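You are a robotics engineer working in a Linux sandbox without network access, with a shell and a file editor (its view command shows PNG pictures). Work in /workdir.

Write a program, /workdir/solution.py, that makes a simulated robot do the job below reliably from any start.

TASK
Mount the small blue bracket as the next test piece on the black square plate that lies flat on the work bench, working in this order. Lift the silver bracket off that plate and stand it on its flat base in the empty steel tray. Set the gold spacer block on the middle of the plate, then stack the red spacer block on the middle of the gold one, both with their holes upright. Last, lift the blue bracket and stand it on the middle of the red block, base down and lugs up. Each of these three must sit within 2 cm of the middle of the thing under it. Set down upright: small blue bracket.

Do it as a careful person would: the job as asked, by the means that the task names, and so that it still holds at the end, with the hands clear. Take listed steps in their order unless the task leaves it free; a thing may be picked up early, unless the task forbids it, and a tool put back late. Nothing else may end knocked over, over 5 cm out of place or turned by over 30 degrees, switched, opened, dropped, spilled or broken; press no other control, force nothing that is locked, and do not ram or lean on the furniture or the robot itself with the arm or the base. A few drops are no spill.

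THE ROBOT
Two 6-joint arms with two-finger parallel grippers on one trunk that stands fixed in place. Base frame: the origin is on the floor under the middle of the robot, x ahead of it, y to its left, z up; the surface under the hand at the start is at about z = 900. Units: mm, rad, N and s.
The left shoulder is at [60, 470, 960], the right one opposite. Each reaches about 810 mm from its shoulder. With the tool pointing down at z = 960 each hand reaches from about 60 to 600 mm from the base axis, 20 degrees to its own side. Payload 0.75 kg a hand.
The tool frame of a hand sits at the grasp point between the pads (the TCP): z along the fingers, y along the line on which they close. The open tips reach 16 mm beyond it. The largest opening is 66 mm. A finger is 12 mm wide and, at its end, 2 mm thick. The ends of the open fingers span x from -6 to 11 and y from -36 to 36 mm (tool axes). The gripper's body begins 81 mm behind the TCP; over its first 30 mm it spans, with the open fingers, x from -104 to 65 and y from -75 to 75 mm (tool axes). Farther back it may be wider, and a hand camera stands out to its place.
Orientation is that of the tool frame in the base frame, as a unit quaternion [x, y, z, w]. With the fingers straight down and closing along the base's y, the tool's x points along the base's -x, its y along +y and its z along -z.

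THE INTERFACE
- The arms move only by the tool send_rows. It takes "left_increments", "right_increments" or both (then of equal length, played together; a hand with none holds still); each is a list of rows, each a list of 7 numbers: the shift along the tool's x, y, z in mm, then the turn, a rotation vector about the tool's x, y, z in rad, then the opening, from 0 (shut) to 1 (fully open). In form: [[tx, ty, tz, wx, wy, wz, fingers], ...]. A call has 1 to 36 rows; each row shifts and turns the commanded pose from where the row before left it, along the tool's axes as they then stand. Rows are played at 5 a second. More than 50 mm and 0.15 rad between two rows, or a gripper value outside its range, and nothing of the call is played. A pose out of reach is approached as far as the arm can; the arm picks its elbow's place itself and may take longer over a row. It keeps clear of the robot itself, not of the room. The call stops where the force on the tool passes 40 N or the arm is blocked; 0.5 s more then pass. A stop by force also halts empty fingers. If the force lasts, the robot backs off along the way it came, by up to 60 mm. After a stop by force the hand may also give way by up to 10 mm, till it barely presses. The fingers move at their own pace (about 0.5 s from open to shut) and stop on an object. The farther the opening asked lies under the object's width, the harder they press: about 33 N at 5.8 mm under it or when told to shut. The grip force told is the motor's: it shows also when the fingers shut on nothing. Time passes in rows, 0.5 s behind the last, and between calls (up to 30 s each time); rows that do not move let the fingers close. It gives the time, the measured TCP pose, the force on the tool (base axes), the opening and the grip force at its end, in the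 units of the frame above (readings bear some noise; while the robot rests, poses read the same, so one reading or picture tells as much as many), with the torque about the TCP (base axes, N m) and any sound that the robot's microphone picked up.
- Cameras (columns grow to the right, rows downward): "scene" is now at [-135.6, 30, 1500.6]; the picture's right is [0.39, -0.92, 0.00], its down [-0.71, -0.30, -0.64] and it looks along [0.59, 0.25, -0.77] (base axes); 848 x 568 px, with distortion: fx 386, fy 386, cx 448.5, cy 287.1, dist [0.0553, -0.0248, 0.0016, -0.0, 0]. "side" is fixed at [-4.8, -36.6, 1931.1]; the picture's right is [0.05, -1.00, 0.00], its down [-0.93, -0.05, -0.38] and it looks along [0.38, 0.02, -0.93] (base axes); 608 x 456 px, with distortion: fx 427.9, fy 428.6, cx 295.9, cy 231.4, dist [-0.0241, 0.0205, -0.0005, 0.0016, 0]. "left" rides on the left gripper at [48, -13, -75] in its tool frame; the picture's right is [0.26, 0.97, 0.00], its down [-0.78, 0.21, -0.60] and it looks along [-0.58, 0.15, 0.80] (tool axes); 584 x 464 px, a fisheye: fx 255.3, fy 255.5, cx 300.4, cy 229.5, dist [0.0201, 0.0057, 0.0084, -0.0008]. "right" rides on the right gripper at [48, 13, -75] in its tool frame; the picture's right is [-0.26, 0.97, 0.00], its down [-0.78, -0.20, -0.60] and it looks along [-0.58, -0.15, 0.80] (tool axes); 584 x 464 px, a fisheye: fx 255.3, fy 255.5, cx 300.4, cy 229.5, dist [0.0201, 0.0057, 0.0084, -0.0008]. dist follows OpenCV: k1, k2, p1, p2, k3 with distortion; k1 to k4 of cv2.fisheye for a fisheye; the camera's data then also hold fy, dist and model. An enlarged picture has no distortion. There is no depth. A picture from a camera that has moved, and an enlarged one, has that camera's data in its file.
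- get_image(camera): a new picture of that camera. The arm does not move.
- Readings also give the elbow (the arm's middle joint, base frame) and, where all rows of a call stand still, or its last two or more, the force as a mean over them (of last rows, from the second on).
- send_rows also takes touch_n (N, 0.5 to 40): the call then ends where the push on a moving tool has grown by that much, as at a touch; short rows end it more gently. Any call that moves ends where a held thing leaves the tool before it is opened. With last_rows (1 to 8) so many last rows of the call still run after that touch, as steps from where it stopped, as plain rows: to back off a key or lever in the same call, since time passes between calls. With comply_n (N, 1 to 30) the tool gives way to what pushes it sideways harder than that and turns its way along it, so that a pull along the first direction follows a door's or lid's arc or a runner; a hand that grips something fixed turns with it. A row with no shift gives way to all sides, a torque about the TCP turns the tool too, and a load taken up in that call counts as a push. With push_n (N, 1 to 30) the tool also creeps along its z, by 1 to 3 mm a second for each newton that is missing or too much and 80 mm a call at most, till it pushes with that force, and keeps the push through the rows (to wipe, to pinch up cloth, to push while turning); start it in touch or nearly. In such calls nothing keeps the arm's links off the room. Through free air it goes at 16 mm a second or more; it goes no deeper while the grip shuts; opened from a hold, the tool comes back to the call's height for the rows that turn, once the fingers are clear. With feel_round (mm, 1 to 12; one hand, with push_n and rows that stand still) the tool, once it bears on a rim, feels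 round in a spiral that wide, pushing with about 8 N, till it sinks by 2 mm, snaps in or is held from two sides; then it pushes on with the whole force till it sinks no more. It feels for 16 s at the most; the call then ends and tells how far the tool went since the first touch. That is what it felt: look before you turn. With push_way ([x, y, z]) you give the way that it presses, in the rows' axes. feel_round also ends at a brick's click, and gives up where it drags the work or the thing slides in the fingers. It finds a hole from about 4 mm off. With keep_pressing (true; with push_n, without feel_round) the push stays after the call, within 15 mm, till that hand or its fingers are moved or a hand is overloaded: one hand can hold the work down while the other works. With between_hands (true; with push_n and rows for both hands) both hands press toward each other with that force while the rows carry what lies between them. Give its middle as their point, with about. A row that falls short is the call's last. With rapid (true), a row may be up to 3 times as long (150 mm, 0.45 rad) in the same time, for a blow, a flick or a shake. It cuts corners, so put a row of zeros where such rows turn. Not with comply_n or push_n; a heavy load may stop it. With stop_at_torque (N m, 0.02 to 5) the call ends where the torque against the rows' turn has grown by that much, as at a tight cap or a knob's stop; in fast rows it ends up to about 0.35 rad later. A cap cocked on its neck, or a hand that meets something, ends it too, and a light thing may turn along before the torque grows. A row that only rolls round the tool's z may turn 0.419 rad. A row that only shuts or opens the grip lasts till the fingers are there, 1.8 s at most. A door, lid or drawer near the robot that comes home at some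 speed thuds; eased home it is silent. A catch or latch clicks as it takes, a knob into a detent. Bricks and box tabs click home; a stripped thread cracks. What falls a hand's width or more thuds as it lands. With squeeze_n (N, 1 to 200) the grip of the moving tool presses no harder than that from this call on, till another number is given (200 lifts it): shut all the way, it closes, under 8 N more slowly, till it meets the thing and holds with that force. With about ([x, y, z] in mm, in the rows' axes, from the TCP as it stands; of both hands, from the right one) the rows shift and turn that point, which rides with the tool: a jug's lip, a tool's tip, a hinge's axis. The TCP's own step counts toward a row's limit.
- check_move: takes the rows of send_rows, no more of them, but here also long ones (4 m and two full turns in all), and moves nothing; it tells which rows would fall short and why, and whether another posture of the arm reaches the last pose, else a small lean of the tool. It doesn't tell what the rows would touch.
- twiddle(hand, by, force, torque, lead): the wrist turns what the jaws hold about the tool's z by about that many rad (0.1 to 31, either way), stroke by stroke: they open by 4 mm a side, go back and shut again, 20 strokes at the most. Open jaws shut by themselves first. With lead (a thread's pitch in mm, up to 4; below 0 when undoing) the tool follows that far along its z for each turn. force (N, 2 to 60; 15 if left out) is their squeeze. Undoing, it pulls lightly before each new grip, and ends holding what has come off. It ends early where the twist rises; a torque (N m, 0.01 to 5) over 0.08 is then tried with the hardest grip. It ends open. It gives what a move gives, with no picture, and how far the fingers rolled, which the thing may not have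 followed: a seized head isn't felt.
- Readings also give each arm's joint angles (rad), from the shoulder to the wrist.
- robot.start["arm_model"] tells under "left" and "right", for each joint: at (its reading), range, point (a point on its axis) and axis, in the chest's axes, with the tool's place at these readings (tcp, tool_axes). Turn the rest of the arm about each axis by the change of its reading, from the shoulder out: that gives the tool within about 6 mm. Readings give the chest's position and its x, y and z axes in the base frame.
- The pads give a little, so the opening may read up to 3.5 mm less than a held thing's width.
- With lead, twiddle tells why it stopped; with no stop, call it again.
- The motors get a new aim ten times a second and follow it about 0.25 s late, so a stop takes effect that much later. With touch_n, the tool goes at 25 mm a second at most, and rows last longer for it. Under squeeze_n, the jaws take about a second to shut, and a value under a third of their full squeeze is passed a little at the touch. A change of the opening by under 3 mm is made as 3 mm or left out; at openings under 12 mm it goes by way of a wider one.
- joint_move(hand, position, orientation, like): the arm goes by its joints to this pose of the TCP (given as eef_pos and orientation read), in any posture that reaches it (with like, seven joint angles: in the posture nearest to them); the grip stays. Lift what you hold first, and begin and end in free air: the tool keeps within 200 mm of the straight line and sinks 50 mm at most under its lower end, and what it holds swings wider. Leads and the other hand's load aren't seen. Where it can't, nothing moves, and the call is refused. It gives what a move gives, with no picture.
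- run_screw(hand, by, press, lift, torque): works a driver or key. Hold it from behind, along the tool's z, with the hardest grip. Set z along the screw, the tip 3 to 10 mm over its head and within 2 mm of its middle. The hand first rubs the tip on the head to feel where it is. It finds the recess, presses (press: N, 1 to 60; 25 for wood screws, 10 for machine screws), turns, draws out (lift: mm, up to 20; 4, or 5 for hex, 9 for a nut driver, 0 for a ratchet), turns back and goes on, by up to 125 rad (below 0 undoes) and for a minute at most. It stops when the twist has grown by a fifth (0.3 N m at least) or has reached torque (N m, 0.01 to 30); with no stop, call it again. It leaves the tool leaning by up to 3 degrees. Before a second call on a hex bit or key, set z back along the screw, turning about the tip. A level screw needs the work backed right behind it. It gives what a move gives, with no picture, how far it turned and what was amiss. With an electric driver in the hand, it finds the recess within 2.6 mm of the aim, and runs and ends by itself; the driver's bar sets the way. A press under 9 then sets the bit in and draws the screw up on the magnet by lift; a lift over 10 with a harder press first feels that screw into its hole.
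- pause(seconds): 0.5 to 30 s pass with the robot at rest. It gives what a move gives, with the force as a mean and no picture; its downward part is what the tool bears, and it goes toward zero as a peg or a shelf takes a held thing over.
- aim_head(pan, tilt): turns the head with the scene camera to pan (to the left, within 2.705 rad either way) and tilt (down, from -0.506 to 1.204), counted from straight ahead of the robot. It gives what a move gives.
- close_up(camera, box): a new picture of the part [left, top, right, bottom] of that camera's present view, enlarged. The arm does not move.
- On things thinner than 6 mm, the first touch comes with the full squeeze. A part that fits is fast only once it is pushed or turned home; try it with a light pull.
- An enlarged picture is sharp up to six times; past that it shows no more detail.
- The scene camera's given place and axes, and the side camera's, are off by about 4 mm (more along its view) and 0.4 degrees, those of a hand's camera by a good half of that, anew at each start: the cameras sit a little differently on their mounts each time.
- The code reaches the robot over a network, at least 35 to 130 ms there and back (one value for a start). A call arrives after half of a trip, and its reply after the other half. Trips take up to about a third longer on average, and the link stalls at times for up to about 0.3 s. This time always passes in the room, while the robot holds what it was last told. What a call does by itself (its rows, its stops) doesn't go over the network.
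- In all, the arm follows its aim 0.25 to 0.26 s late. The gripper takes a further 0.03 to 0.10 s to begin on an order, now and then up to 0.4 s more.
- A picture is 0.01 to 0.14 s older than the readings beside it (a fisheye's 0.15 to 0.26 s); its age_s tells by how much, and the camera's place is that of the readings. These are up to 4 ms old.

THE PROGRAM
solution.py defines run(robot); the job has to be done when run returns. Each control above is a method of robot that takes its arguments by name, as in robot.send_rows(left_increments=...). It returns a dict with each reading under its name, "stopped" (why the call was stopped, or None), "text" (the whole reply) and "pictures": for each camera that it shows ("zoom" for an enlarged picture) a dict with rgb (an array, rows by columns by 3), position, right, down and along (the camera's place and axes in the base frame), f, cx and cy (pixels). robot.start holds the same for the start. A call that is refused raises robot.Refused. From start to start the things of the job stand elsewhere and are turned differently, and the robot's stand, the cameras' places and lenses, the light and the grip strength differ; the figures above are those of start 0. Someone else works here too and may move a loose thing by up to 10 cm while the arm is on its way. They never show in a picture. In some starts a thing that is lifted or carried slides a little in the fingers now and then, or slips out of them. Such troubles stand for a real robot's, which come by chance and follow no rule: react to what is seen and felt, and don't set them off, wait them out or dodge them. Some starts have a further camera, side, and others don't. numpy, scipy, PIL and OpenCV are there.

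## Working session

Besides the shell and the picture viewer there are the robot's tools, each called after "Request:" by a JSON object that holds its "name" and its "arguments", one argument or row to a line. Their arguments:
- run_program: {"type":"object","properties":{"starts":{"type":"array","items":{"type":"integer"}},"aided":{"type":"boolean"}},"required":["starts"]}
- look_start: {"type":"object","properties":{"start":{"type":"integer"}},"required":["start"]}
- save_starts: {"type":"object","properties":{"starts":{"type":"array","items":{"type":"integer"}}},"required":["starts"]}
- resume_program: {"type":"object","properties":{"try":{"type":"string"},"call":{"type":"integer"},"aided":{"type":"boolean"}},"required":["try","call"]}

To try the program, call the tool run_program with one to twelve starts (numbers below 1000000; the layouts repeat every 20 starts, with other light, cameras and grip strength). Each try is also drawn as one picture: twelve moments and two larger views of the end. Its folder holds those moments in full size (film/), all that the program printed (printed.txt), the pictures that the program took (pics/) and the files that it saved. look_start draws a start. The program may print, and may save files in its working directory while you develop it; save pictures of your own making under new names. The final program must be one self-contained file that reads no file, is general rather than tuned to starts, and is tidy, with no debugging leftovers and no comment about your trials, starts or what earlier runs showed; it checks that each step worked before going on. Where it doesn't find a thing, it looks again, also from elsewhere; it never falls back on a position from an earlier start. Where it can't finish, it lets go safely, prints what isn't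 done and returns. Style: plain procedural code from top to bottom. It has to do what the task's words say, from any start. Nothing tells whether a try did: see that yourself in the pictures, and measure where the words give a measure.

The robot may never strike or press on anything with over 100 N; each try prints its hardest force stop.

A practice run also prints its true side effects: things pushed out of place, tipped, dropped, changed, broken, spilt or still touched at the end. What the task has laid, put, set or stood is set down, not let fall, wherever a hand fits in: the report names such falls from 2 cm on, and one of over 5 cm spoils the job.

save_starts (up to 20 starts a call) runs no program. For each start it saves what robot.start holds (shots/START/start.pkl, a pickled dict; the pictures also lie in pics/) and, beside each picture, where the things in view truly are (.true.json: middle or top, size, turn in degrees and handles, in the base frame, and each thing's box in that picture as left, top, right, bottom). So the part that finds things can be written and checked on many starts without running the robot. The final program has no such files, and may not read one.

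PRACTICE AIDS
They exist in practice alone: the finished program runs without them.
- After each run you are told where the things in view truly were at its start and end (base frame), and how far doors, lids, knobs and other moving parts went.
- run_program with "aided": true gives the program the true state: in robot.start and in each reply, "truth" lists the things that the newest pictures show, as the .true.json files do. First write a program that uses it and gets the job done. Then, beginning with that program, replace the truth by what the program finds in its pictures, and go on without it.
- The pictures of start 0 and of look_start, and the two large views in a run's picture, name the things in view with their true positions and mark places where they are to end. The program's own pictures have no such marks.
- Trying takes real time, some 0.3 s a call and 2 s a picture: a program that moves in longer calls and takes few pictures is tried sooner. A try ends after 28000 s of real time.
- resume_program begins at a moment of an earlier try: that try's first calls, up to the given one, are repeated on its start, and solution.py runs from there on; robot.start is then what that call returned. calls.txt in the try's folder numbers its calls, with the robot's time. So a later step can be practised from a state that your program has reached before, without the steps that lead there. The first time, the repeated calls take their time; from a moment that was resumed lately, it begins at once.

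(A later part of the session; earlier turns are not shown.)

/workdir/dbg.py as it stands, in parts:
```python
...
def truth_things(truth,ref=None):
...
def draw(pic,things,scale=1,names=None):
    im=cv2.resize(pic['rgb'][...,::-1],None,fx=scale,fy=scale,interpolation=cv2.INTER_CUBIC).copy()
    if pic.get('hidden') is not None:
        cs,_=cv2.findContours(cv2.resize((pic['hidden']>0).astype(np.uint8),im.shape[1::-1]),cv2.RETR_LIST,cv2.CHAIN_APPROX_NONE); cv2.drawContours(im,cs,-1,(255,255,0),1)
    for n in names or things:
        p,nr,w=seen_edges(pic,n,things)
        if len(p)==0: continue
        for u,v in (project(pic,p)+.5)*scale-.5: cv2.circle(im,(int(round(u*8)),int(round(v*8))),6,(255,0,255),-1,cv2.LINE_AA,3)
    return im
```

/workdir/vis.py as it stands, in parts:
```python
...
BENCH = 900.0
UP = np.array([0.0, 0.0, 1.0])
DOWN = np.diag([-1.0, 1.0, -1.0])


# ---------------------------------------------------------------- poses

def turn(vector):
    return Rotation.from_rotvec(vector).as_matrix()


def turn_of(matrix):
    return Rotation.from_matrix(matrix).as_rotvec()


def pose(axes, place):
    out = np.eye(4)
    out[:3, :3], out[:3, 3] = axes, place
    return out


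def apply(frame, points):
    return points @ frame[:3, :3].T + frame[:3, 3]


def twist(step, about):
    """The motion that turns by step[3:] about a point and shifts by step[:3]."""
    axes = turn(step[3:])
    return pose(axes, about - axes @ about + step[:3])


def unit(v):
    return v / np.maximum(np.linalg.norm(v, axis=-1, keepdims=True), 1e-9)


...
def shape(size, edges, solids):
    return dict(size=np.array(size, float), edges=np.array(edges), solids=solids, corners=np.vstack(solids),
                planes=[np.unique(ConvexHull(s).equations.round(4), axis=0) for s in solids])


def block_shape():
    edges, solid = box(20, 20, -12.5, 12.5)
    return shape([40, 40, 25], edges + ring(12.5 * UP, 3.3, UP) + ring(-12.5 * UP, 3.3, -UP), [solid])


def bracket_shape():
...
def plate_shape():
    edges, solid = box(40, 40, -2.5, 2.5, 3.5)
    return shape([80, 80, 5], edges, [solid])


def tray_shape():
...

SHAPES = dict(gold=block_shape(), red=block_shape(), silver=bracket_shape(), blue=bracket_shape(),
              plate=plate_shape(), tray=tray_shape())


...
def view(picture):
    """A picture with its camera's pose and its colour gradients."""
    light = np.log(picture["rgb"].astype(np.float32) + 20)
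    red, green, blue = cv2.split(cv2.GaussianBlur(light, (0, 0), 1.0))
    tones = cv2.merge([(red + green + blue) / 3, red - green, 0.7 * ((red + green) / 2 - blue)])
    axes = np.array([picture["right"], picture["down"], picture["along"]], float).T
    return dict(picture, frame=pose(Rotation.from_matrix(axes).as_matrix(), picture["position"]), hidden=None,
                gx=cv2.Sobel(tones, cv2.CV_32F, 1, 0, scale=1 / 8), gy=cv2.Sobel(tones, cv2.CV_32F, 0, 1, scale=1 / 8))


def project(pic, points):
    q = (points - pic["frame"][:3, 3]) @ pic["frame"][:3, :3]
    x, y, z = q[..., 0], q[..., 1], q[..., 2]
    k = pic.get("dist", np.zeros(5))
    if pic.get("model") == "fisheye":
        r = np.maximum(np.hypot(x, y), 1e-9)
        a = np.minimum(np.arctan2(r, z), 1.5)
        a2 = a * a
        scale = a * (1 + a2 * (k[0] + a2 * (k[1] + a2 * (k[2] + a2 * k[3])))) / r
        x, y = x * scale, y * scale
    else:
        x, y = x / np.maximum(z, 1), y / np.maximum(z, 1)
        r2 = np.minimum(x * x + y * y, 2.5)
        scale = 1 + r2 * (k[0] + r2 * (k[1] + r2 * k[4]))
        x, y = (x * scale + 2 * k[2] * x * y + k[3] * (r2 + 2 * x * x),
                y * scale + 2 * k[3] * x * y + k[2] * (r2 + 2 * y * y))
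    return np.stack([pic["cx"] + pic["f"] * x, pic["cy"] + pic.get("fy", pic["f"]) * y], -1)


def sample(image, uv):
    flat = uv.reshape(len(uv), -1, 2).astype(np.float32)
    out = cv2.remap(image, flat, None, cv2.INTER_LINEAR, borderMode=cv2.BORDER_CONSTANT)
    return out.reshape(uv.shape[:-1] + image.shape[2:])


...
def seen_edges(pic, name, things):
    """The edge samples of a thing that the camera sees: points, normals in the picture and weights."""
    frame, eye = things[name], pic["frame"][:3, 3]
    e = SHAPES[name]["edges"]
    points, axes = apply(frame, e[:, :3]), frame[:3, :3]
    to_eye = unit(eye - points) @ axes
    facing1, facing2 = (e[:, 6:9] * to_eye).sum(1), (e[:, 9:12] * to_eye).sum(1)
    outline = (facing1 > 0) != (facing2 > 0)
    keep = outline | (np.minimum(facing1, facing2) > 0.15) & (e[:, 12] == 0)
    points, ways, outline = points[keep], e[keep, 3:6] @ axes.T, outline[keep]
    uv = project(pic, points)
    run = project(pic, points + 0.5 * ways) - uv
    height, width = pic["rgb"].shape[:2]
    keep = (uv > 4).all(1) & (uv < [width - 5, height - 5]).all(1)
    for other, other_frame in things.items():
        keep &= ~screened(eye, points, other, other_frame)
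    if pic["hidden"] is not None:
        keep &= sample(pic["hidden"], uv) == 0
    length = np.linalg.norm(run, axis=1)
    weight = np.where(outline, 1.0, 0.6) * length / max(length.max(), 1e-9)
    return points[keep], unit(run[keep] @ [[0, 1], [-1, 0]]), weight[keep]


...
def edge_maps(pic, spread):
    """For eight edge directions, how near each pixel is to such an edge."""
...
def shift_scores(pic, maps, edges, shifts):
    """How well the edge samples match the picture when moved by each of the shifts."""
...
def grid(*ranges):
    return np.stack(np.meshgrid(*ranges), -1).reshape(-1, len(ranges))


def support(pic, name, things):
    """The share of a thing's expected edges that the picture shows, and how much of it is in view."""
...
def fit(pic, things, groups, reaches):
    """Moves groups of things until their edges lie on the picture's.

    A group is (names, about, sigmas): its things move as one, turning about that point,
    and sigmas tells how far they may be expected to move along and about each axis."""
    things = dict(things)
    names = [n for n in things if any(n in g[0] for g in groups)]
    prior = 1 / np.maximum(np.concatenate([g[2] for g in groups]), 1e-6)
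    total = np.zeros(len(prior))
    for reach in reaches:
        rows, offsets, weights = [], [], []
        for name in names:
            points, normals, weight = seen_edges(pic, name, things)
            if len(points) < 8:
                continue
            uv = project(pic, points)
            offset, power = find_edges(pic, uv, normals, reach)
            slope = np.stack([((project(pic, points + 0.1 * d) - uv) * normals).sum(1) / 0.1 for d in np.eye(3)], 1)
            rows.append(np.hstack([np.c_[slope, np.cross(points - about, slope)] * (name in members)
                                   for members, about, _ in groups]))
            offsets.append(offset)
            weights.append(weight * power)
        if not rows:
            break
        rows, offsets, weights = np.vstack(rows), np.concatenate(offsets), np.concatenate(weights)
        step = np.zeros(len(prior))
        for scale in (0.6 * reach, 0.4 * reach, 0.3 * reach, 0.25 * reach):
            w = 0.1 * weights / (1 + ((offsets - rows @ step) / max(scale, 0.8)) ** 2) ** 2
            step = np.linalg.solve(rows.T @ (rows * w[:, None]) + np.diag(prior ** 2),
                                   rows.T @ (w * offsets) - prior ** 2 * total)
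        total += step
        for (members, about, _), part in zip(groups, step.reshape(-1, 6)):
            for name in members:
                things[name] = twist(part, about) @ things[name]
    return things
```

View /workdir/v/a.png

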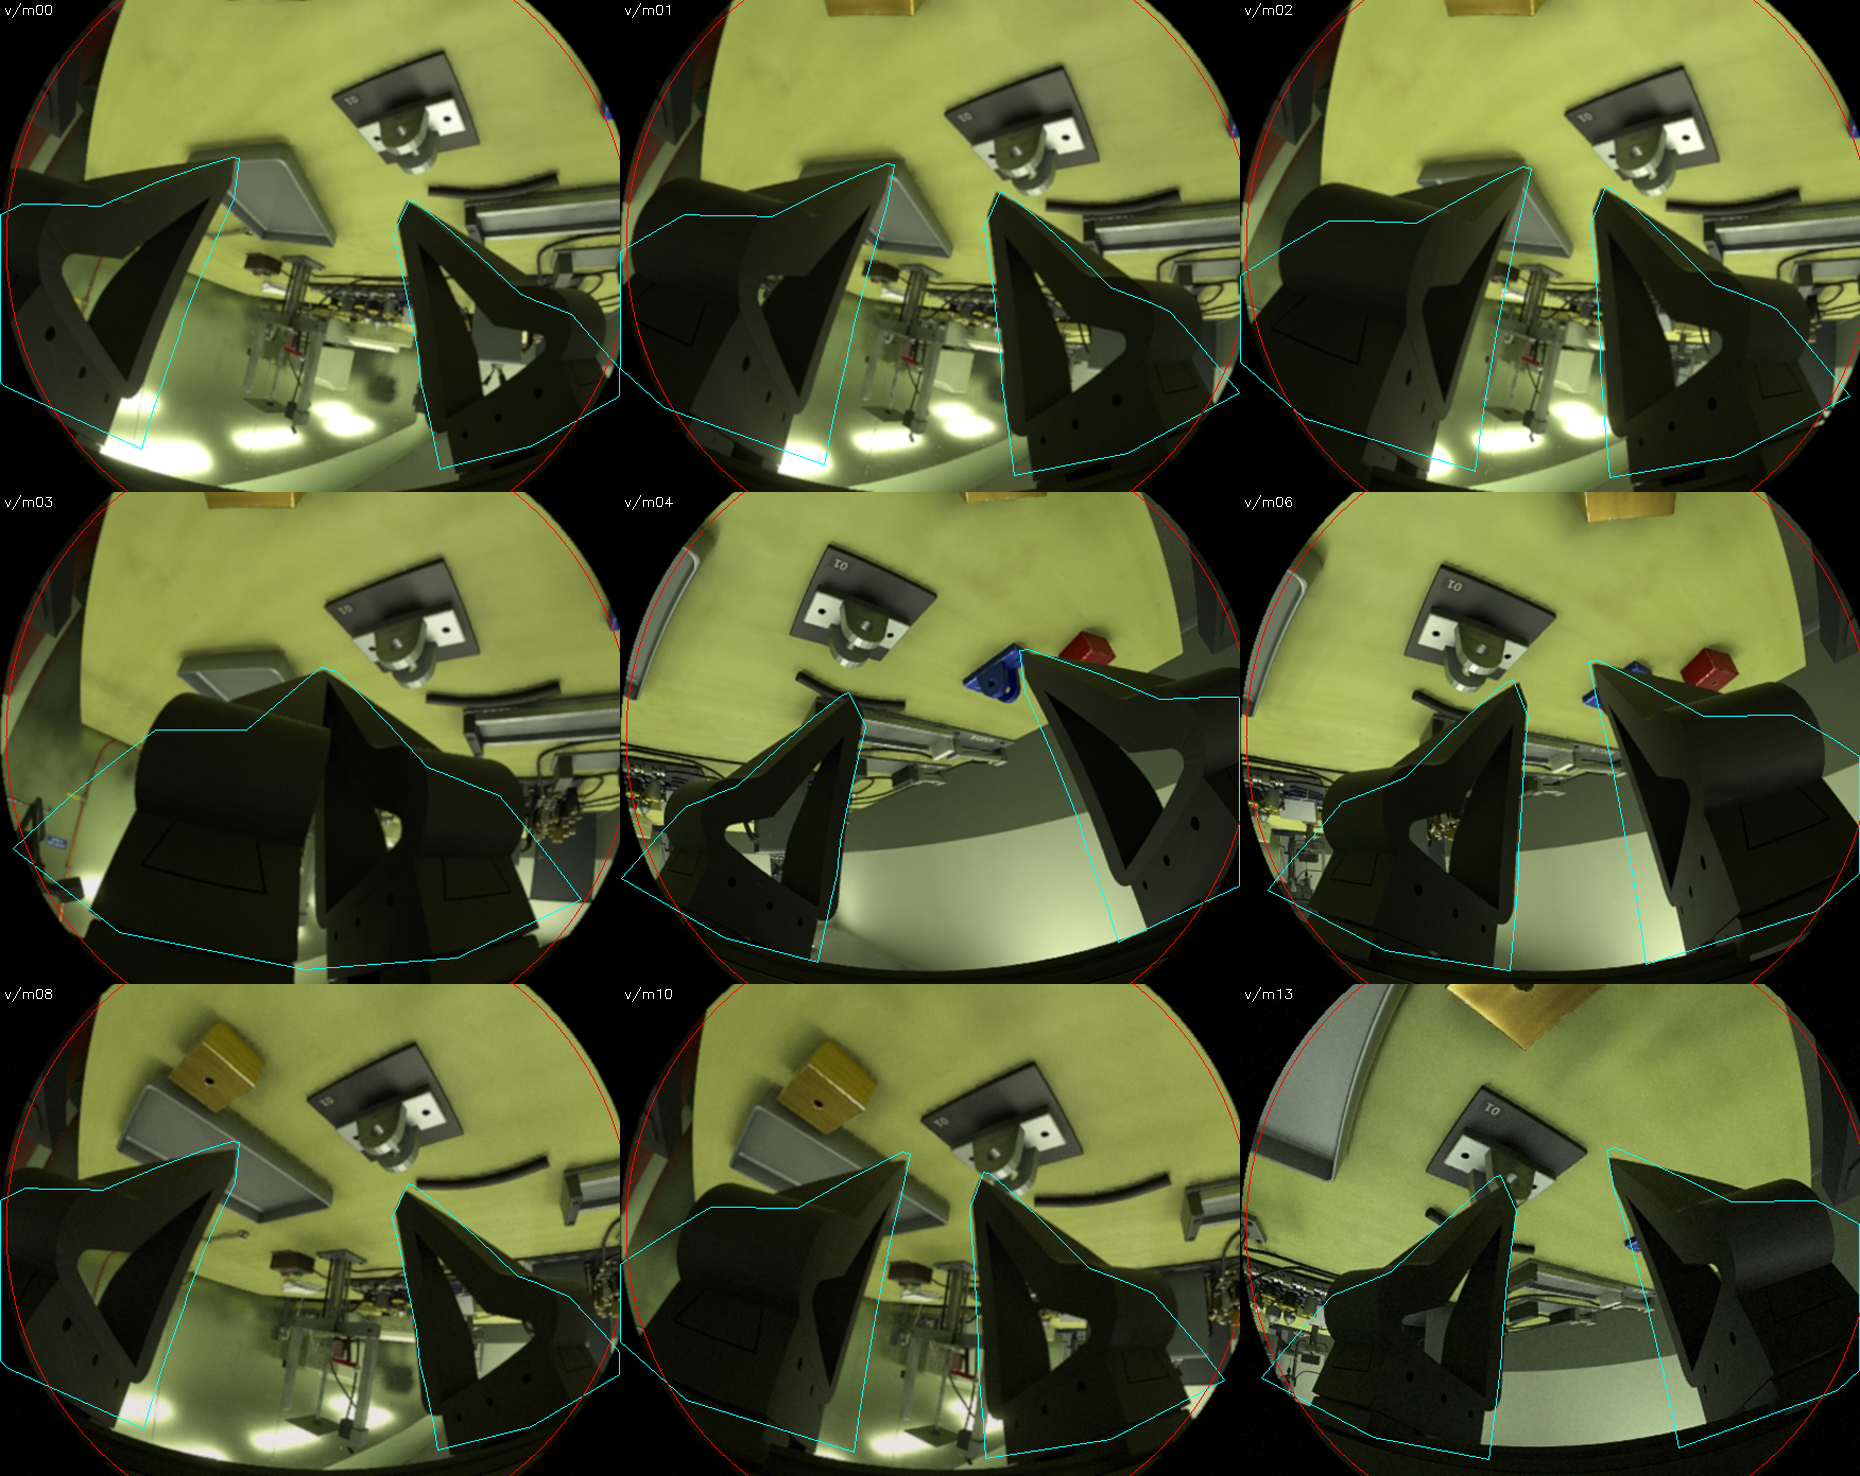

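Request:
{"name": "save_starts", "arguments": {
  "starts": [120,221,322,423,524,625,726,827,928,1029,1130,1231,1332,1433,1534,1635,1736,1837,1938,2039]
}}

```text
shots/120: start.pkl, pics/000_scene.true.json, pics/000_right.true.json, pics/000_left.true.json, pics/000_side.true.json
shots/221: start.pkl, pics/000_scene.true.json, pics/000_right.true.json, pics/000_left.true.json, pics/000_side.true.json
shots/322: start.pkl, pics/000_scene.true.json, pics/000_right.true.json, pics/000_left.true.json, pics/000_side.true.json
shots/423: start.pkl, pics/000_scene.true.json, pics/000_right.true.json, pics/000_left.true.json, pics/000_side.true.json
shots/524: start.pkl, pics/000_scene.true.json, pics/000_right.true.json, pics/000_left.true.json, pics/000_side.true.json
shots/625: start.pkl, pics/000_scene.true.json, pics/000_right.true.json, pics/000_left.true.json, pics/000_side.true.json
shots/726: start.pkl, pics/000_scene.true.json, pics/000_right.true.json, pics/000_left.true.json, pics/000_side.true.json
shots/827: start.pkl, pics/000_scene.true.json, pics/000_right.true.json, pics/000_left.true.json, pics/000_side.true.json
shots/928: start.pkl, pics/000_scene.true.json, pics/000_right.true.json, pics/000_left.true.json, pics/000_side.true.json
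shots/1029: start.pkl, pics/000_scene.true.json, pics/000_right.true.json, pics/000_left.true.json, pics/000_side.true.json
shots/1130: start.pkl, pics/000_scene.true.json, pics/000_right.true.json, pics/000_left.true.json, pics/000_side.true.json
shots/1231: start.pkl, pics/000_scene.true.json, pics/000_right.true.json, pics/000_left.true.json, pics/000_side.true.json
shots/1332: start.pkl, pics/000_scene.true.json, pics/000_right.true.json, pics/000_left.true.json, pics/000_side.true.json
shots/1433: start.pkl, pics/000_scene.true.json, pics/000_right.true.json, pics/000_left.true.json, pics/000_side.true.json
shots/1534: start.pkl, pics/000_scene.true.json, pics/000_right.true.json, pics/000_left.true.json, pics/000_side.true.json
shots/1635: start.pkl, pics/000_scene.true.json, pics/000_right.true.json, pics/000_left.true.json, pics/000_side.true.json
shots/1736: start.pkl, pics/000_scene.true.json, pics/000_right.true.json, pics/000_left.true.json, pics/000_side.true.json
shots/1837: start.pkl, pics/000_scene.true.json, pics/000_right.true.json, pics/000_left.true.json, pics/000_side.true.json
shots/1938: start.pkl, pics/000_scene.true.json, pics/000_right.true.json, pics/000_left.true.json, pics/000_side.true.json
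shots/2039: start.pkl, pics/000_scene.true.json, pics/000_right.true.json, pics/000_left.true.json, pics/000_side.true.json
```

```bash
cd /workdir; cat > an3.py <<'E'
import pickle,sys,os,json
from dbg import *
np.set_printoptions(precision=2,suppress=True,linewidth=220)
for s in sorted(map(int,os.listdir('shots'))):
    st=pickle.load(open(f'shots/{s}/start.pkl','rb')); pic=view(st['pictures']['scene'])
    th=truth_things(json.load(open(f'shots/{s}/pics/000_scene.true.json'))['things'])
    L=np.log(cv2.GaussianBlur(pic['rgb'].astype(np.float32),(0,0),.6)+10)
    def tone(P):
        v=sample(L,project(pic,P)); return np.c_[v.mean(1),v[:,0]-v[:,1],v[:,2]-v[:,1]]
    b=np.median(tone(grid(np.arange(300,550,10.),np.arange(-300,300,10.),[900.])),0)
    out=f'{s:5d} {len(st["pictures"])} f{pic["f"]:.0f} b{b} '
    for n,z in(('gold',12),('red',12),('blue',0),('tray',-8)):
        if n in th: out+=f'{n[0]}{np.median(tone(apply(th[n],grid(np.arange(-10,11,4.),np.arange(-10,11,4.),[z])))-b,0)} '
    if 'plate' in th: out+=f'p{np.median(tone(apply(th["plate"],grid(np.arange(-25,26,4.),np.arange(-30,-20,4.),[2.5])))-b,0)}'
    print(out)
E
python3 an3.py
```

```text
    0 4 f386 b[ 5.04 -0.12 -0.58] g[-0.08  0.18 -0.2 ] r[-0.49  1.17  0.54] b[-0.88 -0.19  1.44] t[0.12 0.01 0.45] p[-1.    0.03  0.44]
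    1 4 f419 b[ 5.14 -0.09 -0.62] g[0.42 0.09 0.6 ] r[-0.5   1.23  0.54] b[-0.84 -0.21  1.44] t[-0.03 -0.    0.42] p[-0.8   0.02  0.41]
    2 4 f363 b[ 5.14 -0.07 -0.6 ] g[0.26 0.08 0.11] r[-0.75  1.21  0.51] b[-0.38 -0.18  1.26] t[-0.05 -0.    0.42] p[-0.7   0.03  0.41]
    3 4 f369 b[ 4.96 -0.06 -0.64] g[0.52 0.06 0.36] r[-0.45  1.2   0.56] b[-0.73 -0.15  1.33] t[-0.17 -0.01  0.41] p[-0.75  0.02  0.33]
    4 4 f436 b[ 4.99 -0.08 -0.6 ] g[0.46 0.07 0.3 ] r[-0.72  1.21  0.53] b[-0.79 -0.19  1.46] t[-1.32  0.    0.35] p[-0.85  0.02  0.22]
    5 4 f363 b[ 5.12 -0.09 -0.64] g[0.4  0.09 0.57] r[-0.54  1.13  0.5 ] b[-0.71 -0.19  1.16] t[0.02 0.   0.43] p[-0.66  0.03  0.38]
    6 4 f357 b[ 5.03 -0.08 -0.63] g[ 0.06  0.18 -0.2 ] r[-0.66  1.22  0.52] b[-0.75 -0.12  1.  ] t[0.15 0.01 0.45] p[-0.97  0.03  0.43]
    7 4 f369 b[ 4.98 -0.06 -0.63] g[0.5  0.07 0.37] r[-0.74  1.19  0.53] b[-0.23 -0.17  1.35] t[0.12 0.   0.45] p[-0.96  0.02  0.4 ]
    8 4 f427 b[ 4.93 -0.07 -0.61] g[0.57 0.07 0.49] r[-0.73  1.26  0.54] b[-1.34 -0.02  0.37] t[0.11 0.   0.44] p[-0.7   0.03  0.42]
    9 4 f445 b[ 5.   -0.11 -0.61] g[0.48 0.1  0.34] r[-0.63  1.27  0.56] b[-0.65 -0.19  1.44] t[-0.14 -0.01  0.41] p[-0.67  0.03  0.44]
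   10 4 f427 b[ 5.   -0.06 -0.63] g[0.53 0.06 0.5 ] r[-0.49  1.28  0.56] b[-0.8  -0.2   1.47] t[-0.04 -0.01  0.42] p[-0.75  0.03  0.43]
   11 4 f422 b[ 4.96 -0.05 -0.64] g[ 0.11  0.18 -0.21] r[-0.68  1.21  0.51] b[-1.03 -0.2   1.47] t[0.04 0.   0.42] p[-0.82  0.03  0.42]
   12 4 f385 b[ 4.99 -0.08 -0.62] g[-0.08  0.18 -0.2 ] r[-0.62  1.17  0.53] b[-0.92 -0.19  1.45] t[0.04 0.01 0.44] p[-0.88  0.03  0.43]
   13 4 f444 b[ 5.01 -0.03 -0.66] g[0.29 0.1  0.08] r[-0.67  1.21  0.54] b[-0.2  -0.18  1.34] t[-0.15 -0.01  0.41] p[-0.91  0.03  0.42]
   14 4 f395 b[ 5.11 -0.06 -0.61] g[0.38 0.08 0.45] r[-0.63  1.11  0.5 ] b[-1.05 -0.18  1.43] t[0.04 0.01 0.44] p[-0.77  0.03  0.42]
   15 4 f384 b[ 5.05 -0.06 -0.6 ] g[0.51 0.06 0.57] r[-0.72  1.17  0.52] b[-0.96 -0.21  1.45] t[0.1  0.01 0.45] p[-0.74  0.03  0.43]
   16 4 f355 b[ 5.   -0.08 -0.62] g[0.58 0.08 0.61] r[-0.7   1.22  0.52] b[-0.9  -0.21  1.46] t[-0.05 -0.    0.41] p[-0.66  0.03  0.41]
   17 4 f416 b[ 5.13 -0.07 -0.63] g[0.33 0.08 0.36] r[-0.68  1.23  0.51] b[-0.66 -0.2   1.45] t[0.12 0.   0.43] p[-0.8   0.03  0.4 ]
   18 4 f395 b[ 5.19 -0.08 -0.56] g[ 0.    0.17 -0.22] r[-0.28  1.03  0.53] b[-1.05 -0.2   1.52] t[0.24 0.01 0.43] p[-0.96  0.02  0.41]
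   19 4 f356 b[ 5.01 -0.   -0.67] g[ 0.2   0.13 -0.11] r[-0.45  1.13  0.53] b[-1.12 -0.2   1.58] t[0.25 0.01 0.45] p[-0.89  0.02  0.42]
  120 4 f357 b[ 5.02 -0.09 -0.58] g[-0.07  0.18 -0.19] r[-0.44  1.12  0.53] b[-0.79 -0.17  1.1 ] t[0.03 0.01 0.45] p[-1.07  0.02  0.43]
  221 4 f402 b[ 5.06 -0.11 -0.63] g[0.41 0.08 0.34] r[-0.5   1.24  0.56] b[-0.74 -0.18  1.38] t[-0.04  0.    0.43] p[-0.74  0.03  0.43]
  322 4 f413 b[ 5.1  -0.14 -0.58] g[0.29 0.14 0.02] r[-0.77  1.24  0.52] b[-0.33 -0.18  1.29] t[-0.07 -0.01  0.41] p[-0.73  0.03  0.43]
  423 4 f414 b[ 4.98 -0.08 -0.63] g[0.46 0.09 0.26] r[-0.52  1.17  0.55] b[-0.32 -0.12  0.96] t[-0.2  -0.01  0.41] p[-0.66  0.03  0.44]
  524 4 f347 b[ 4.84 -0.06 -0.64] g[0.44 0.09 0.19] r[-0.76  1.19  0.54] b[-0.76 -0.18  1.44] t[0.14 0.   0.47] p[-0.88  0.03  0.44]
  625 4 f405 b[ 5.04 -0.1  -0.6 ] g[0.54 0.1  0.6 ] r[-0.51  1.24  0.54] b[-0.74 -0.21  1.46] t[0.06 0.   0.44] p[-0.67  0.03  0.42]
  726 4 f421 b[ 4.97 -0.06 -0.61] g[ 0.14  0.17 -0.19] r[-0.68  1.26  0.54] b[-0.87 -0.19  1.35] t[0.14 0.   0.45] p[-0.89  0.03  0.43]
  827 4 f350 b[ 5.22 -0.06 -0.62] g[0.33 0.06 0.55] r[-0.74  1.12  0.4 ] b[-0.11 -0.01  0.12] t[0.12 0.   0.43] p[-0.59  0.02  0.4 ]
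  928 4 f435 b[ 4.94 -0.09 -0.64] g[0.55 0.08 0.6 ] r[-0.69  1.23  0.54] b[-0.52 -0.19  1.4 ] t[0.06 0.   0.44] p[-0.69  0.02  0.41]
 1029 4 f347 b[ 4.97 -0.1  -0.62] g[0.49 0.08 0.32] r[-0.61  1.23  0.55] b[-0.76 -0.21  1.44] t[-0.16 -0.02  0.4 ] p[-0.64  0.03  0.43]
 1130 4 f387 b[ 4.98 -0.07 -0.6 ] g[0.56 0.07 0.51] r[-0.47  1.23  0.55] b[-0.68 -0.19  1.46] t[-0.16 -0.01  0.41] p[-0.79  0.03  0.43]
 1231 4 f397 b[ 5.07 -0.07 -0.61] g[0.23 0.11 0.02] r[-0.7   1.19  0.49] b[-0.87 -0.18  1.45] t[-0.01  0.    0.41] p[-0.72  0.03  0.39]
 1332 4 f441 b[ 5.03 -0.07 -0.63] g[-0.02  0.18 -0.21] r[-0.53  1.2   0.53] b[-0.79 -0.19  1.41] t[0.2  0.01 0.45] p[-1.21  0.03  0.41]
 1433 4 f408 b[ 5.09 -0.18 -0.53] g[0.23 0.1  0.14] r[-0.65  1.23  0.53] b[-0.28 -0.18  1.25] t[-0.14 -0.01  0.41] p[-0.85  0.02  0.41]
 1534 4 f385 b[ 5.17 -0.09 -0.61] g[0.37 0.09 0.53] r[-0.57  1.14  0.52] b[-0.94 -0.2   1.44] t[0.03 0.   0.44] p[-0.79  0.03  0.42]
 1635 4 f429 b[ 4.95 -0.11 -0.56] g[0.56 0.09 0.5 ] r[-0.78  1.2   0.52] b[-0.88 -0.21  1.42] t[0.12 0.01 0.44] p[-0.73  0.03  0.42]
 1736 4 f350 b[ 5.02 -0.11 -0.57] g[0.55 0.11 0.56] r[-0.72  1.21  0.51] b[-0.75 -0.2   1.42] t[0.08 0.   0.42] p[-0.89  0.03  0.39]
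 1837 4 f373 b[ 5.01 -0.04 -0.64] g[0.38 0.04 0.12] r[-0.71  1.23  0.49] b[-0.63 -0.2   1.48] t[0.09 0.   0.43] p[-0.85  0.01  0.08]
 1938 4 f428 b[ 4.92 -0.09 -0.64] g[-0.05  0.18 -0.22] r[-0.29  1.2   0.55] b[-0.88 -0.19  1.33] t[0.25 0.   0.45] p[-0.94  0.03  0.42]
 2039 4 f440 b[ 5.12 -0.07 -0.61] g[0.3  0.07 0.16] r[-0.53  1.2   0.52] b[-1.07 -0.21  1.44] t[0.24 0.01 0.44] p[-0.81  0.03  0.41]
```

```bash
cd /workdir; python3 - <<'E'
s=open('vis.py').read()
# fingers as occluders
s=s.replace('''SHAPES = dict(gold=block_shape(), red=block_shape(), silver=bracket_shape(), blue=bracket_shape(),
              plate=plate_shape(), tray=tray_shape())
''','''def finger_shape(side):
    """The room that a finger takes in a picture, measured from its pad."""
    tip, knuckle, boss, root = ([[x, side * y, z] for x in xs for y in ys] for xs, ys, z in (
        ((-8, 13), (0.5, 6), 18), ((-10, 24), (0.5, 24), -33), ((-10, 28), (10, 36), -36), ((-12, 28), (2, 40), -80)))
    return shape([0, 0, 0], [], [np.array(tip + knuckle, float), np.array(knuckle + boss + root, float)])


SHAPES = dict(gold=block_shape(), red=block_shape(), silver=bracket_shape(), blue=bracket_shape(),
              plate=plate_shape(), tray=tray_shape(), finger1=finger_shape(1), finger2=finger_shape(-1))
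''')
s=s.replace('''picture["position"]), hidden=None,
''','''picture["position"]),
''')
s=s.replace('''    if pic["hidden"] is not None:
        keep &= sample(pic["hidden"], uv) == 0
''','''    if pic.get("model") == "fisheye":
        keep &= np.hypot(*(uv - [pic["cx"], pic["cy"]]).T) < 1.12 * pic["f"]
''')
s=s.replace("length / max(length.max(), 1e-9)","length / max(length.max(initial=0), 1e-9)")
s=s.replace('''    A group is (names, about, sigmas): its things move as one, turning about that point,
    and sigmas tells how far they may be expected to move along and about each axis."""''','''    A group is (names, frame, sigmas): its things move as one, and sigmas tells how far
    they may be expected to move along and about each axis of the frame."""''')
s=s.replace('''            rows.append(np.hstack([np.c_[slope, np.cross(points - about, slope)] * (name in members)
                                   for members, about, _ in groups]))''','''            rows.append(np.hstack([np.c_[slope @ f[:3, :3], np.cross(points - f[:3, 3], slope) @ f[:3, :3]]
                                   * (name in members) for members, f, _ in groups]))''')
s=s.replace('''        for (members, about, _), part in zip(groups, step.reshape(-1, 6)):
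            for name in members:
                things[name] = twist(part, about) @ things[name]''','''        for (members, f, _), part in zip(groups, step.reshape(-1, 6)):
            for name in members:
                things[name] = f @ pose(turn(part[3:]), part[:3]) @ np.linalg.inv(f) @ things[name]''')
s=s.replace('''def twist(step, about):
    """The motion that turns by step[3:] about a point and shifts by step[:3]."""
    axes = turn(step[3:])
    return pose(axes, about - axes @ about + step[:3])
''','''def shifted(frame, by):
    return pose(frame[:3, :3], frame[:3, 3] + by)


def upright(place):
    return pose(np.eye(3), place)
''')
s+='''

# ---------------------------------------------------------------- finding things with the head camera

def corners(name, frame):
    return apply(frame, SHAPES[name]["corners"])


def surface(name, frame):
    """The height at which something put on this thing rests."""
    heights = corners(name, frame)[:, 2]
    return heights.min() + TRAY_FLOOR if name == "tray" else heights.max()


def lies_over(point, name, frame, margin=0.0):
    """Whether a point, seen from above, is at least margin inside the thing's outline."""
    outline = cv2.convexHull(corners(name, frame)[:, :2].astype(np.float32))
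    return cv2.pointPolygonTest(outline, (float(point[0]), float(point[1])), True) >= margin


def along_ray(eye, point, height):
    return eye + (point - eye) * (height - eye[2]) / (point[2] - eye[2])


def tones_at(pic, points):
    """Brightness, redness and blueness at these points, on a log scale."""
    light = np.log(sample(cv2.GaussianBlur(pic["rgb"].astype(np.float32), (0, 0), 0.6), project(pic, points)) + 10)
    return np.stack([light.mean(-1), light[..., 0] - light[..., 1], light[..., 2] - light[..., 1]], -1)


def colour_classes(tones):
    """What each point may belong to, from its tones less those of the bench."""
    bright, red, blue = np.moveaxis(tones, -1, 0)
    grey = (np.abs(red) < 0.15) & (blue > 0.2) & (blue < 0.85)
    bench = (np.abs(red) < 0.08) & (np.abs(blue) < 0.2) & (bright > -0.55) & (bright < 0.3)
    return dict(red=red > 0.6, blue=(blue > 0.85) & (red < 0.1), bench=bench, tray=grey,
                gold=(red < 0.6) & ((red > 0.1) | (bright > 0.2) & (red > 0.035)),
                plate=0.5 * ~bench + 0.5 * (grey & (bright < -0.5)), silver=(np.abs(red) < 0.15) & (blue < 0.85) & ~bench)


def likely_places(name, classes):
    """Places on the bench where a patch of the thing's colour and size stands out, the best first."""
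    half = SHAPES[name]["size"][:2] / 2 + SHAPES[name]["size"][2] / 6
    span = int((np.hypot(*half) + 16) / CELL)
    x, y = np.mgrid[-span:span + 1, -span:span + 1] * CELL
    best = np.zeros(MAP.shape[:2], np.float32)
    for a in np.arange(12) * np.pi / 12:
        out = np.maximum(np.abs(x * np.cos(a) + y * np.sin(a)) - half[0], np.abs(y * np.cos(a) - x * np.sin(a)) - half[1])
        inner, border = out < 0, (out > 5) & (out < 16)
        kernel = (inner / inner.sum() - border / border.sum()).astype(np.float32)
        best = np.maximum(best, cv2.filter2D(classes[name].astype(np.float32), -1, kernel))
    places = []
    while len(places) < 3 and best.max() > 0.2:
        places.append(MAP[np.unravel_index(best.argmax(), best.shape)])
        best[np.linalg.norm(MAP - places[-1], axis=-1) < 50] = 0
    return places


def close_up(robot, whole, point):
    u, v = project(whole, point)
    half = 160 * whole["f"] / ((point - whole["frame"][:3, 3]) @ whole["frame"][:3, 2])
    height, width = whole["rgb"].shape[:2]
    u, v = np.clip(u, half, width - half), np.clip(v, 0.67 * half, height - 0.67 * half)
    box = [int(u - half), int(v - 0.67 * half), int(u + half), int(v + 0.67 * half)]
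    return robot.close_up(camera="scene", box=box)["pictures"]["zoom"]


def halved(picture):
    return dict(picture, rgb=cv2.resize(picture["rgb"], None, fx=0.5, fy=0.5, interpolation=cv2.INTER_AREA),
                f=picture["f"] / 2, cx=picture["cx"] / 2 - 0.25, cy=picture["cy"] / 2 - 0.25)


def match(pic, name, around, radius, attitudes, things):
    """The pose near a place at which the thing's edges best match the picture, and their support."""
    small = view(halved(pic))
    maps, eye, size = edge_maps(small, 2), pic["frame"][:3, 3], SHAPES[name]["size"]
    shifts = grid(*[np.arange(-radius, radius + 1, 2.5)] * 2, [0])
    trials = []
    for attitude in attitudes:
        period = np.pi * (2 if attitude[2, 2] < 0.5 else 0.5 if size[0] == size[1] else 1)
        for level in (0, 25, 50) if name in ("gold", "red", "blue") else (0,):
            middle = along_ray(eye, around, BENCH + level + np.abs(attitude[2]) @ size / 2)
            for yaw in np.linspace(0, period, int(period * np.hypot(*size[:2]) / 11), endpoint=False):
                frame = pose(turn(yaw * UP) @ attitude, middle)
                edges = seen_edges(small, name, {**(things if radius < 40 else {}), name: frame})
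                if len(edges[0]) >= 20:
                    scores = shift_scores(small, maps, [e[::1 + len(e) // 90] for e in edges], shifts)
                    trials.append((scores.max(), shifted(frame, shifts[scores.argmax()])))
    best = (0.0, None)
    for _, frame in sorted(trials, key=lambda t: -t[0])[:4]:
        sight = unit(frame[:3, 3] - eye)
        across = unit(np.cross(sight, UP))
        ray = pose(np.array([across, np.cross(sight, across), sight]).T, frame[:3, 3])
        fitted = fit(pic, {**things, name: frame}, [([name], ray, [5, 5, 10, 0, 0, 0]),
                     ([name], upright(frame[:3, 3]), [0, 0, 0, 0.03, 0.03, 0.2])], (9, 7, 5, 4, 3, 3))
        best = max(best, (support(pic, name, fitted)[0], fitted[name]), key=lambda t: t[0])
    return best


def colour_share(pic, name, things, bench):
    """The share of the thing's visible body that has its colour."""
    frame, eye = things[name], pic["frame"][:3, 3]
    points = seen_edges(pic, name, things)[0]
    points = points + 2.5 * unit(frame[:3, 3] - points)
    return colour_classes(tones_at(pic, points) - bench)[name].mean() if len(points) else 0.0


def find(robot, whole, name, places, things, bench):
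    """Looks closely at the places in turn. Gives the thing's pose and the picture that shows it, or None."""
    tipped = [] if name in ("plate", "tray") else [turn([np.pi / 2, 0, 0])]
    best = (0.0, None, None)
    for around, radius in places:
        pic = view(close_up(robot, whole, around))
        for attitudes in ([np.eye(3)], tipped):
            share, frame = match(pic, name, around, radius, attitudes, things)
            if share > best[0] and colour_share(pic, name, {**things, name: frame}, bench) > 0.3:
                best = (share, frame, pic)
            if best[0] > SURE[name]:
                return best[1:]
    return best[1:] if best[0] > 0.7 * SURE[name] else None


def level_axes(axes):
    """The nearest attitude that lies flat on a face."""
    k = np.abs(axes[2]).argmax()
    up = axes[:, k] * np.sign(axes[2, k])
    way = np.cross(up, UP)
    return turn(unit(way) * np.arcsin(np.linalg.norm(way))) @ axes


def bring_to_rest(found):
    """One camera leaves the distance open; each thing is moved along its ray until it rests on something."""
    eye = next(iter(found.values()))[1]["frame"][:3, 3]
    things = {n: f for n, (f, _) in found.items()}
    resting = {}
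    for name in sorted(found, key=lambda n: (n not in ("plate", "tray"),
                                             np.linalg.norm(along_ray(eye, things[n][:3, 3], BENCH) - eye))):
        frame, pic = found[name]
        axes = level_axes(frame[:3, :3])
        if np.linalg.norm(turn_of(axes.T @ frame[:3, :3])) > 0.12:
            axes = frame[:3, :3]
        above = -corners(name, pose(axes, 0))[:, 2].min()
        middle = along_ray(eye, frame[:3, 3], BENCH + above)
        for other in sorted(resting, key=lambda n: surface(n, resting[n])):
            raised = along_ray(eye, frame[:3, 3], surface(other, resting[other]) + above)
            if name not in ("plate", "tray") and lies_over(raised, other, resting[other]):
                middle = raised
        resting[name] = things[name] = pose(axes, middle)
    for name, (_, pic) in found.items():
        things = fit(pic, things, [([name], upright(things[name][:3, 3]), [3, 3, 0, 0, 0, 0.1])], (4, 3, 3))
    return things


def survey(robot, known):
    """Finds the things with the head camera. Gives their poses and a map of the free bench."""
    whole = view(robot.get_image(camera="scene")["pictures"]["scene"])
    tones = tones_at(whole, MAP)
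    bench = np.median(tones[(np.abs(MAP[..., 0] - 430) < 120) & (np.abs(MAP[..., 1]) < 300)], axis=0)
    classes = colour_classes(tones - bench)
    found = {}
    for name in ("blue", "red", "gold", "plate", "tray", "silver"):
        things = {n: f for n, (f, _) in found.items()}
        places = [(p, 25) for p in likely_places(name, classes)]
        if name == "silver":
            places = [(things[n][:3, 3], r) for n, r in (("plate", 40), ("tray", 90)) if n in things] + places
        if name in known:
            places.insert(0 if name == "silver" else 1, (known[name][:3, 3], 25))
        hit = find(robot, whole, name, places, things, bench)
        if hit:
            found[name] = hit
    return bring_to_rest(found) if found else {}, classes["bench"]
'''
s=s.replace('''DOWN = np.diag([-1.0, 1.0, -1.0])
''','''DOWN = np.diag([-1.0, 1.0, -1.0])
TRAY_FLOOR = 3.0
CELL = 4.0
MAP = np.stack(np.meshgrid(np.arange(160, 720, CELL), np.arange(-660, 660, CELL), [BENCH + 10], indexing="ij"), -1)[:, :, 0]
SURE = dict(blue=0.6, red=0.6, gold=0.55, plate=0.6, tray=0.55, silver=0.55)
''')
open('vis.py','w').write(s)
d=open('dbg.py').read()
d=d.replace("    for n in names or things:\n","    for n in names or things:\n        if n.startswith('finger'): continue\n")
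open('dbg.py','w').write(d)
E
cat > t_survey.py <<'E'

def run(robot):
    import time
    s=robot.start
    rows={}
    for h,y in(('left',470),('right',-470)):
        R=Rotation.from_quat(s[h+'_orientation']).as_matrix(); d=R.T@(np.array([300,y,1150])-s[h+'_eef_pos'])/14
        rows[h+'_increments']=[[*map(float,d),0,0,0,1]]*14
    robot.send_rows(**rows)
    r=robot.aim_head(pan=0,tilt=.85)
    global match,bring_to_rest
    m0=match
    def match(pic,name,*a):
        t=time.process_time(); r=m0(pic,name,*a); print('  match',name,np.round(a[0]),a[1],round(r[0],2),None if r[1] is None else np.round(r[1][:3,3]),round(time.process_time()-t,2)); return r
    b0=bring_to_rest
    def bring_to_rest(found):
        th=b0(found)
        ims=[cv2.resize(draw(p,th),(636,428)) for n,(f,p) in found.items()]
        ims+=[ims[0]*0]*(6-len(ims))
        cv2.imwrite('survey.jpg',np.vstack([np.hstack(ims[:3]),np.hstack(ims[3:])]))
        print('sup',{n:round(support(p,n,th)[0],2) for n,(f,p) in found.items()})
        return th
    t=time.process_time()
    th,free=survey(robot,{})
    print('cpu',time.process_time()-t)
    cv2.imwrite('free.png',free.astype(np.uint8)[::-1,::-1]*255)
    tr=truth_things(robot.get_image(camera='scene')['truth'])
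    for n in tr:
        if n in th:
            e=np.degrees(turn_of(th[n][:3,:3]@tr[n][:3,:3].T)[2])
            print('ERR',n,np.round(th[n][:3,3]-tr[n][:3,3],1),round((e+45)%90-45,1))
        else: print('ERR',n,'missing')
E
(cat vis.py; grep -v '^from vis' dbg.py; cat t_survey.py) > solution.py
```

```text
(no output)
```

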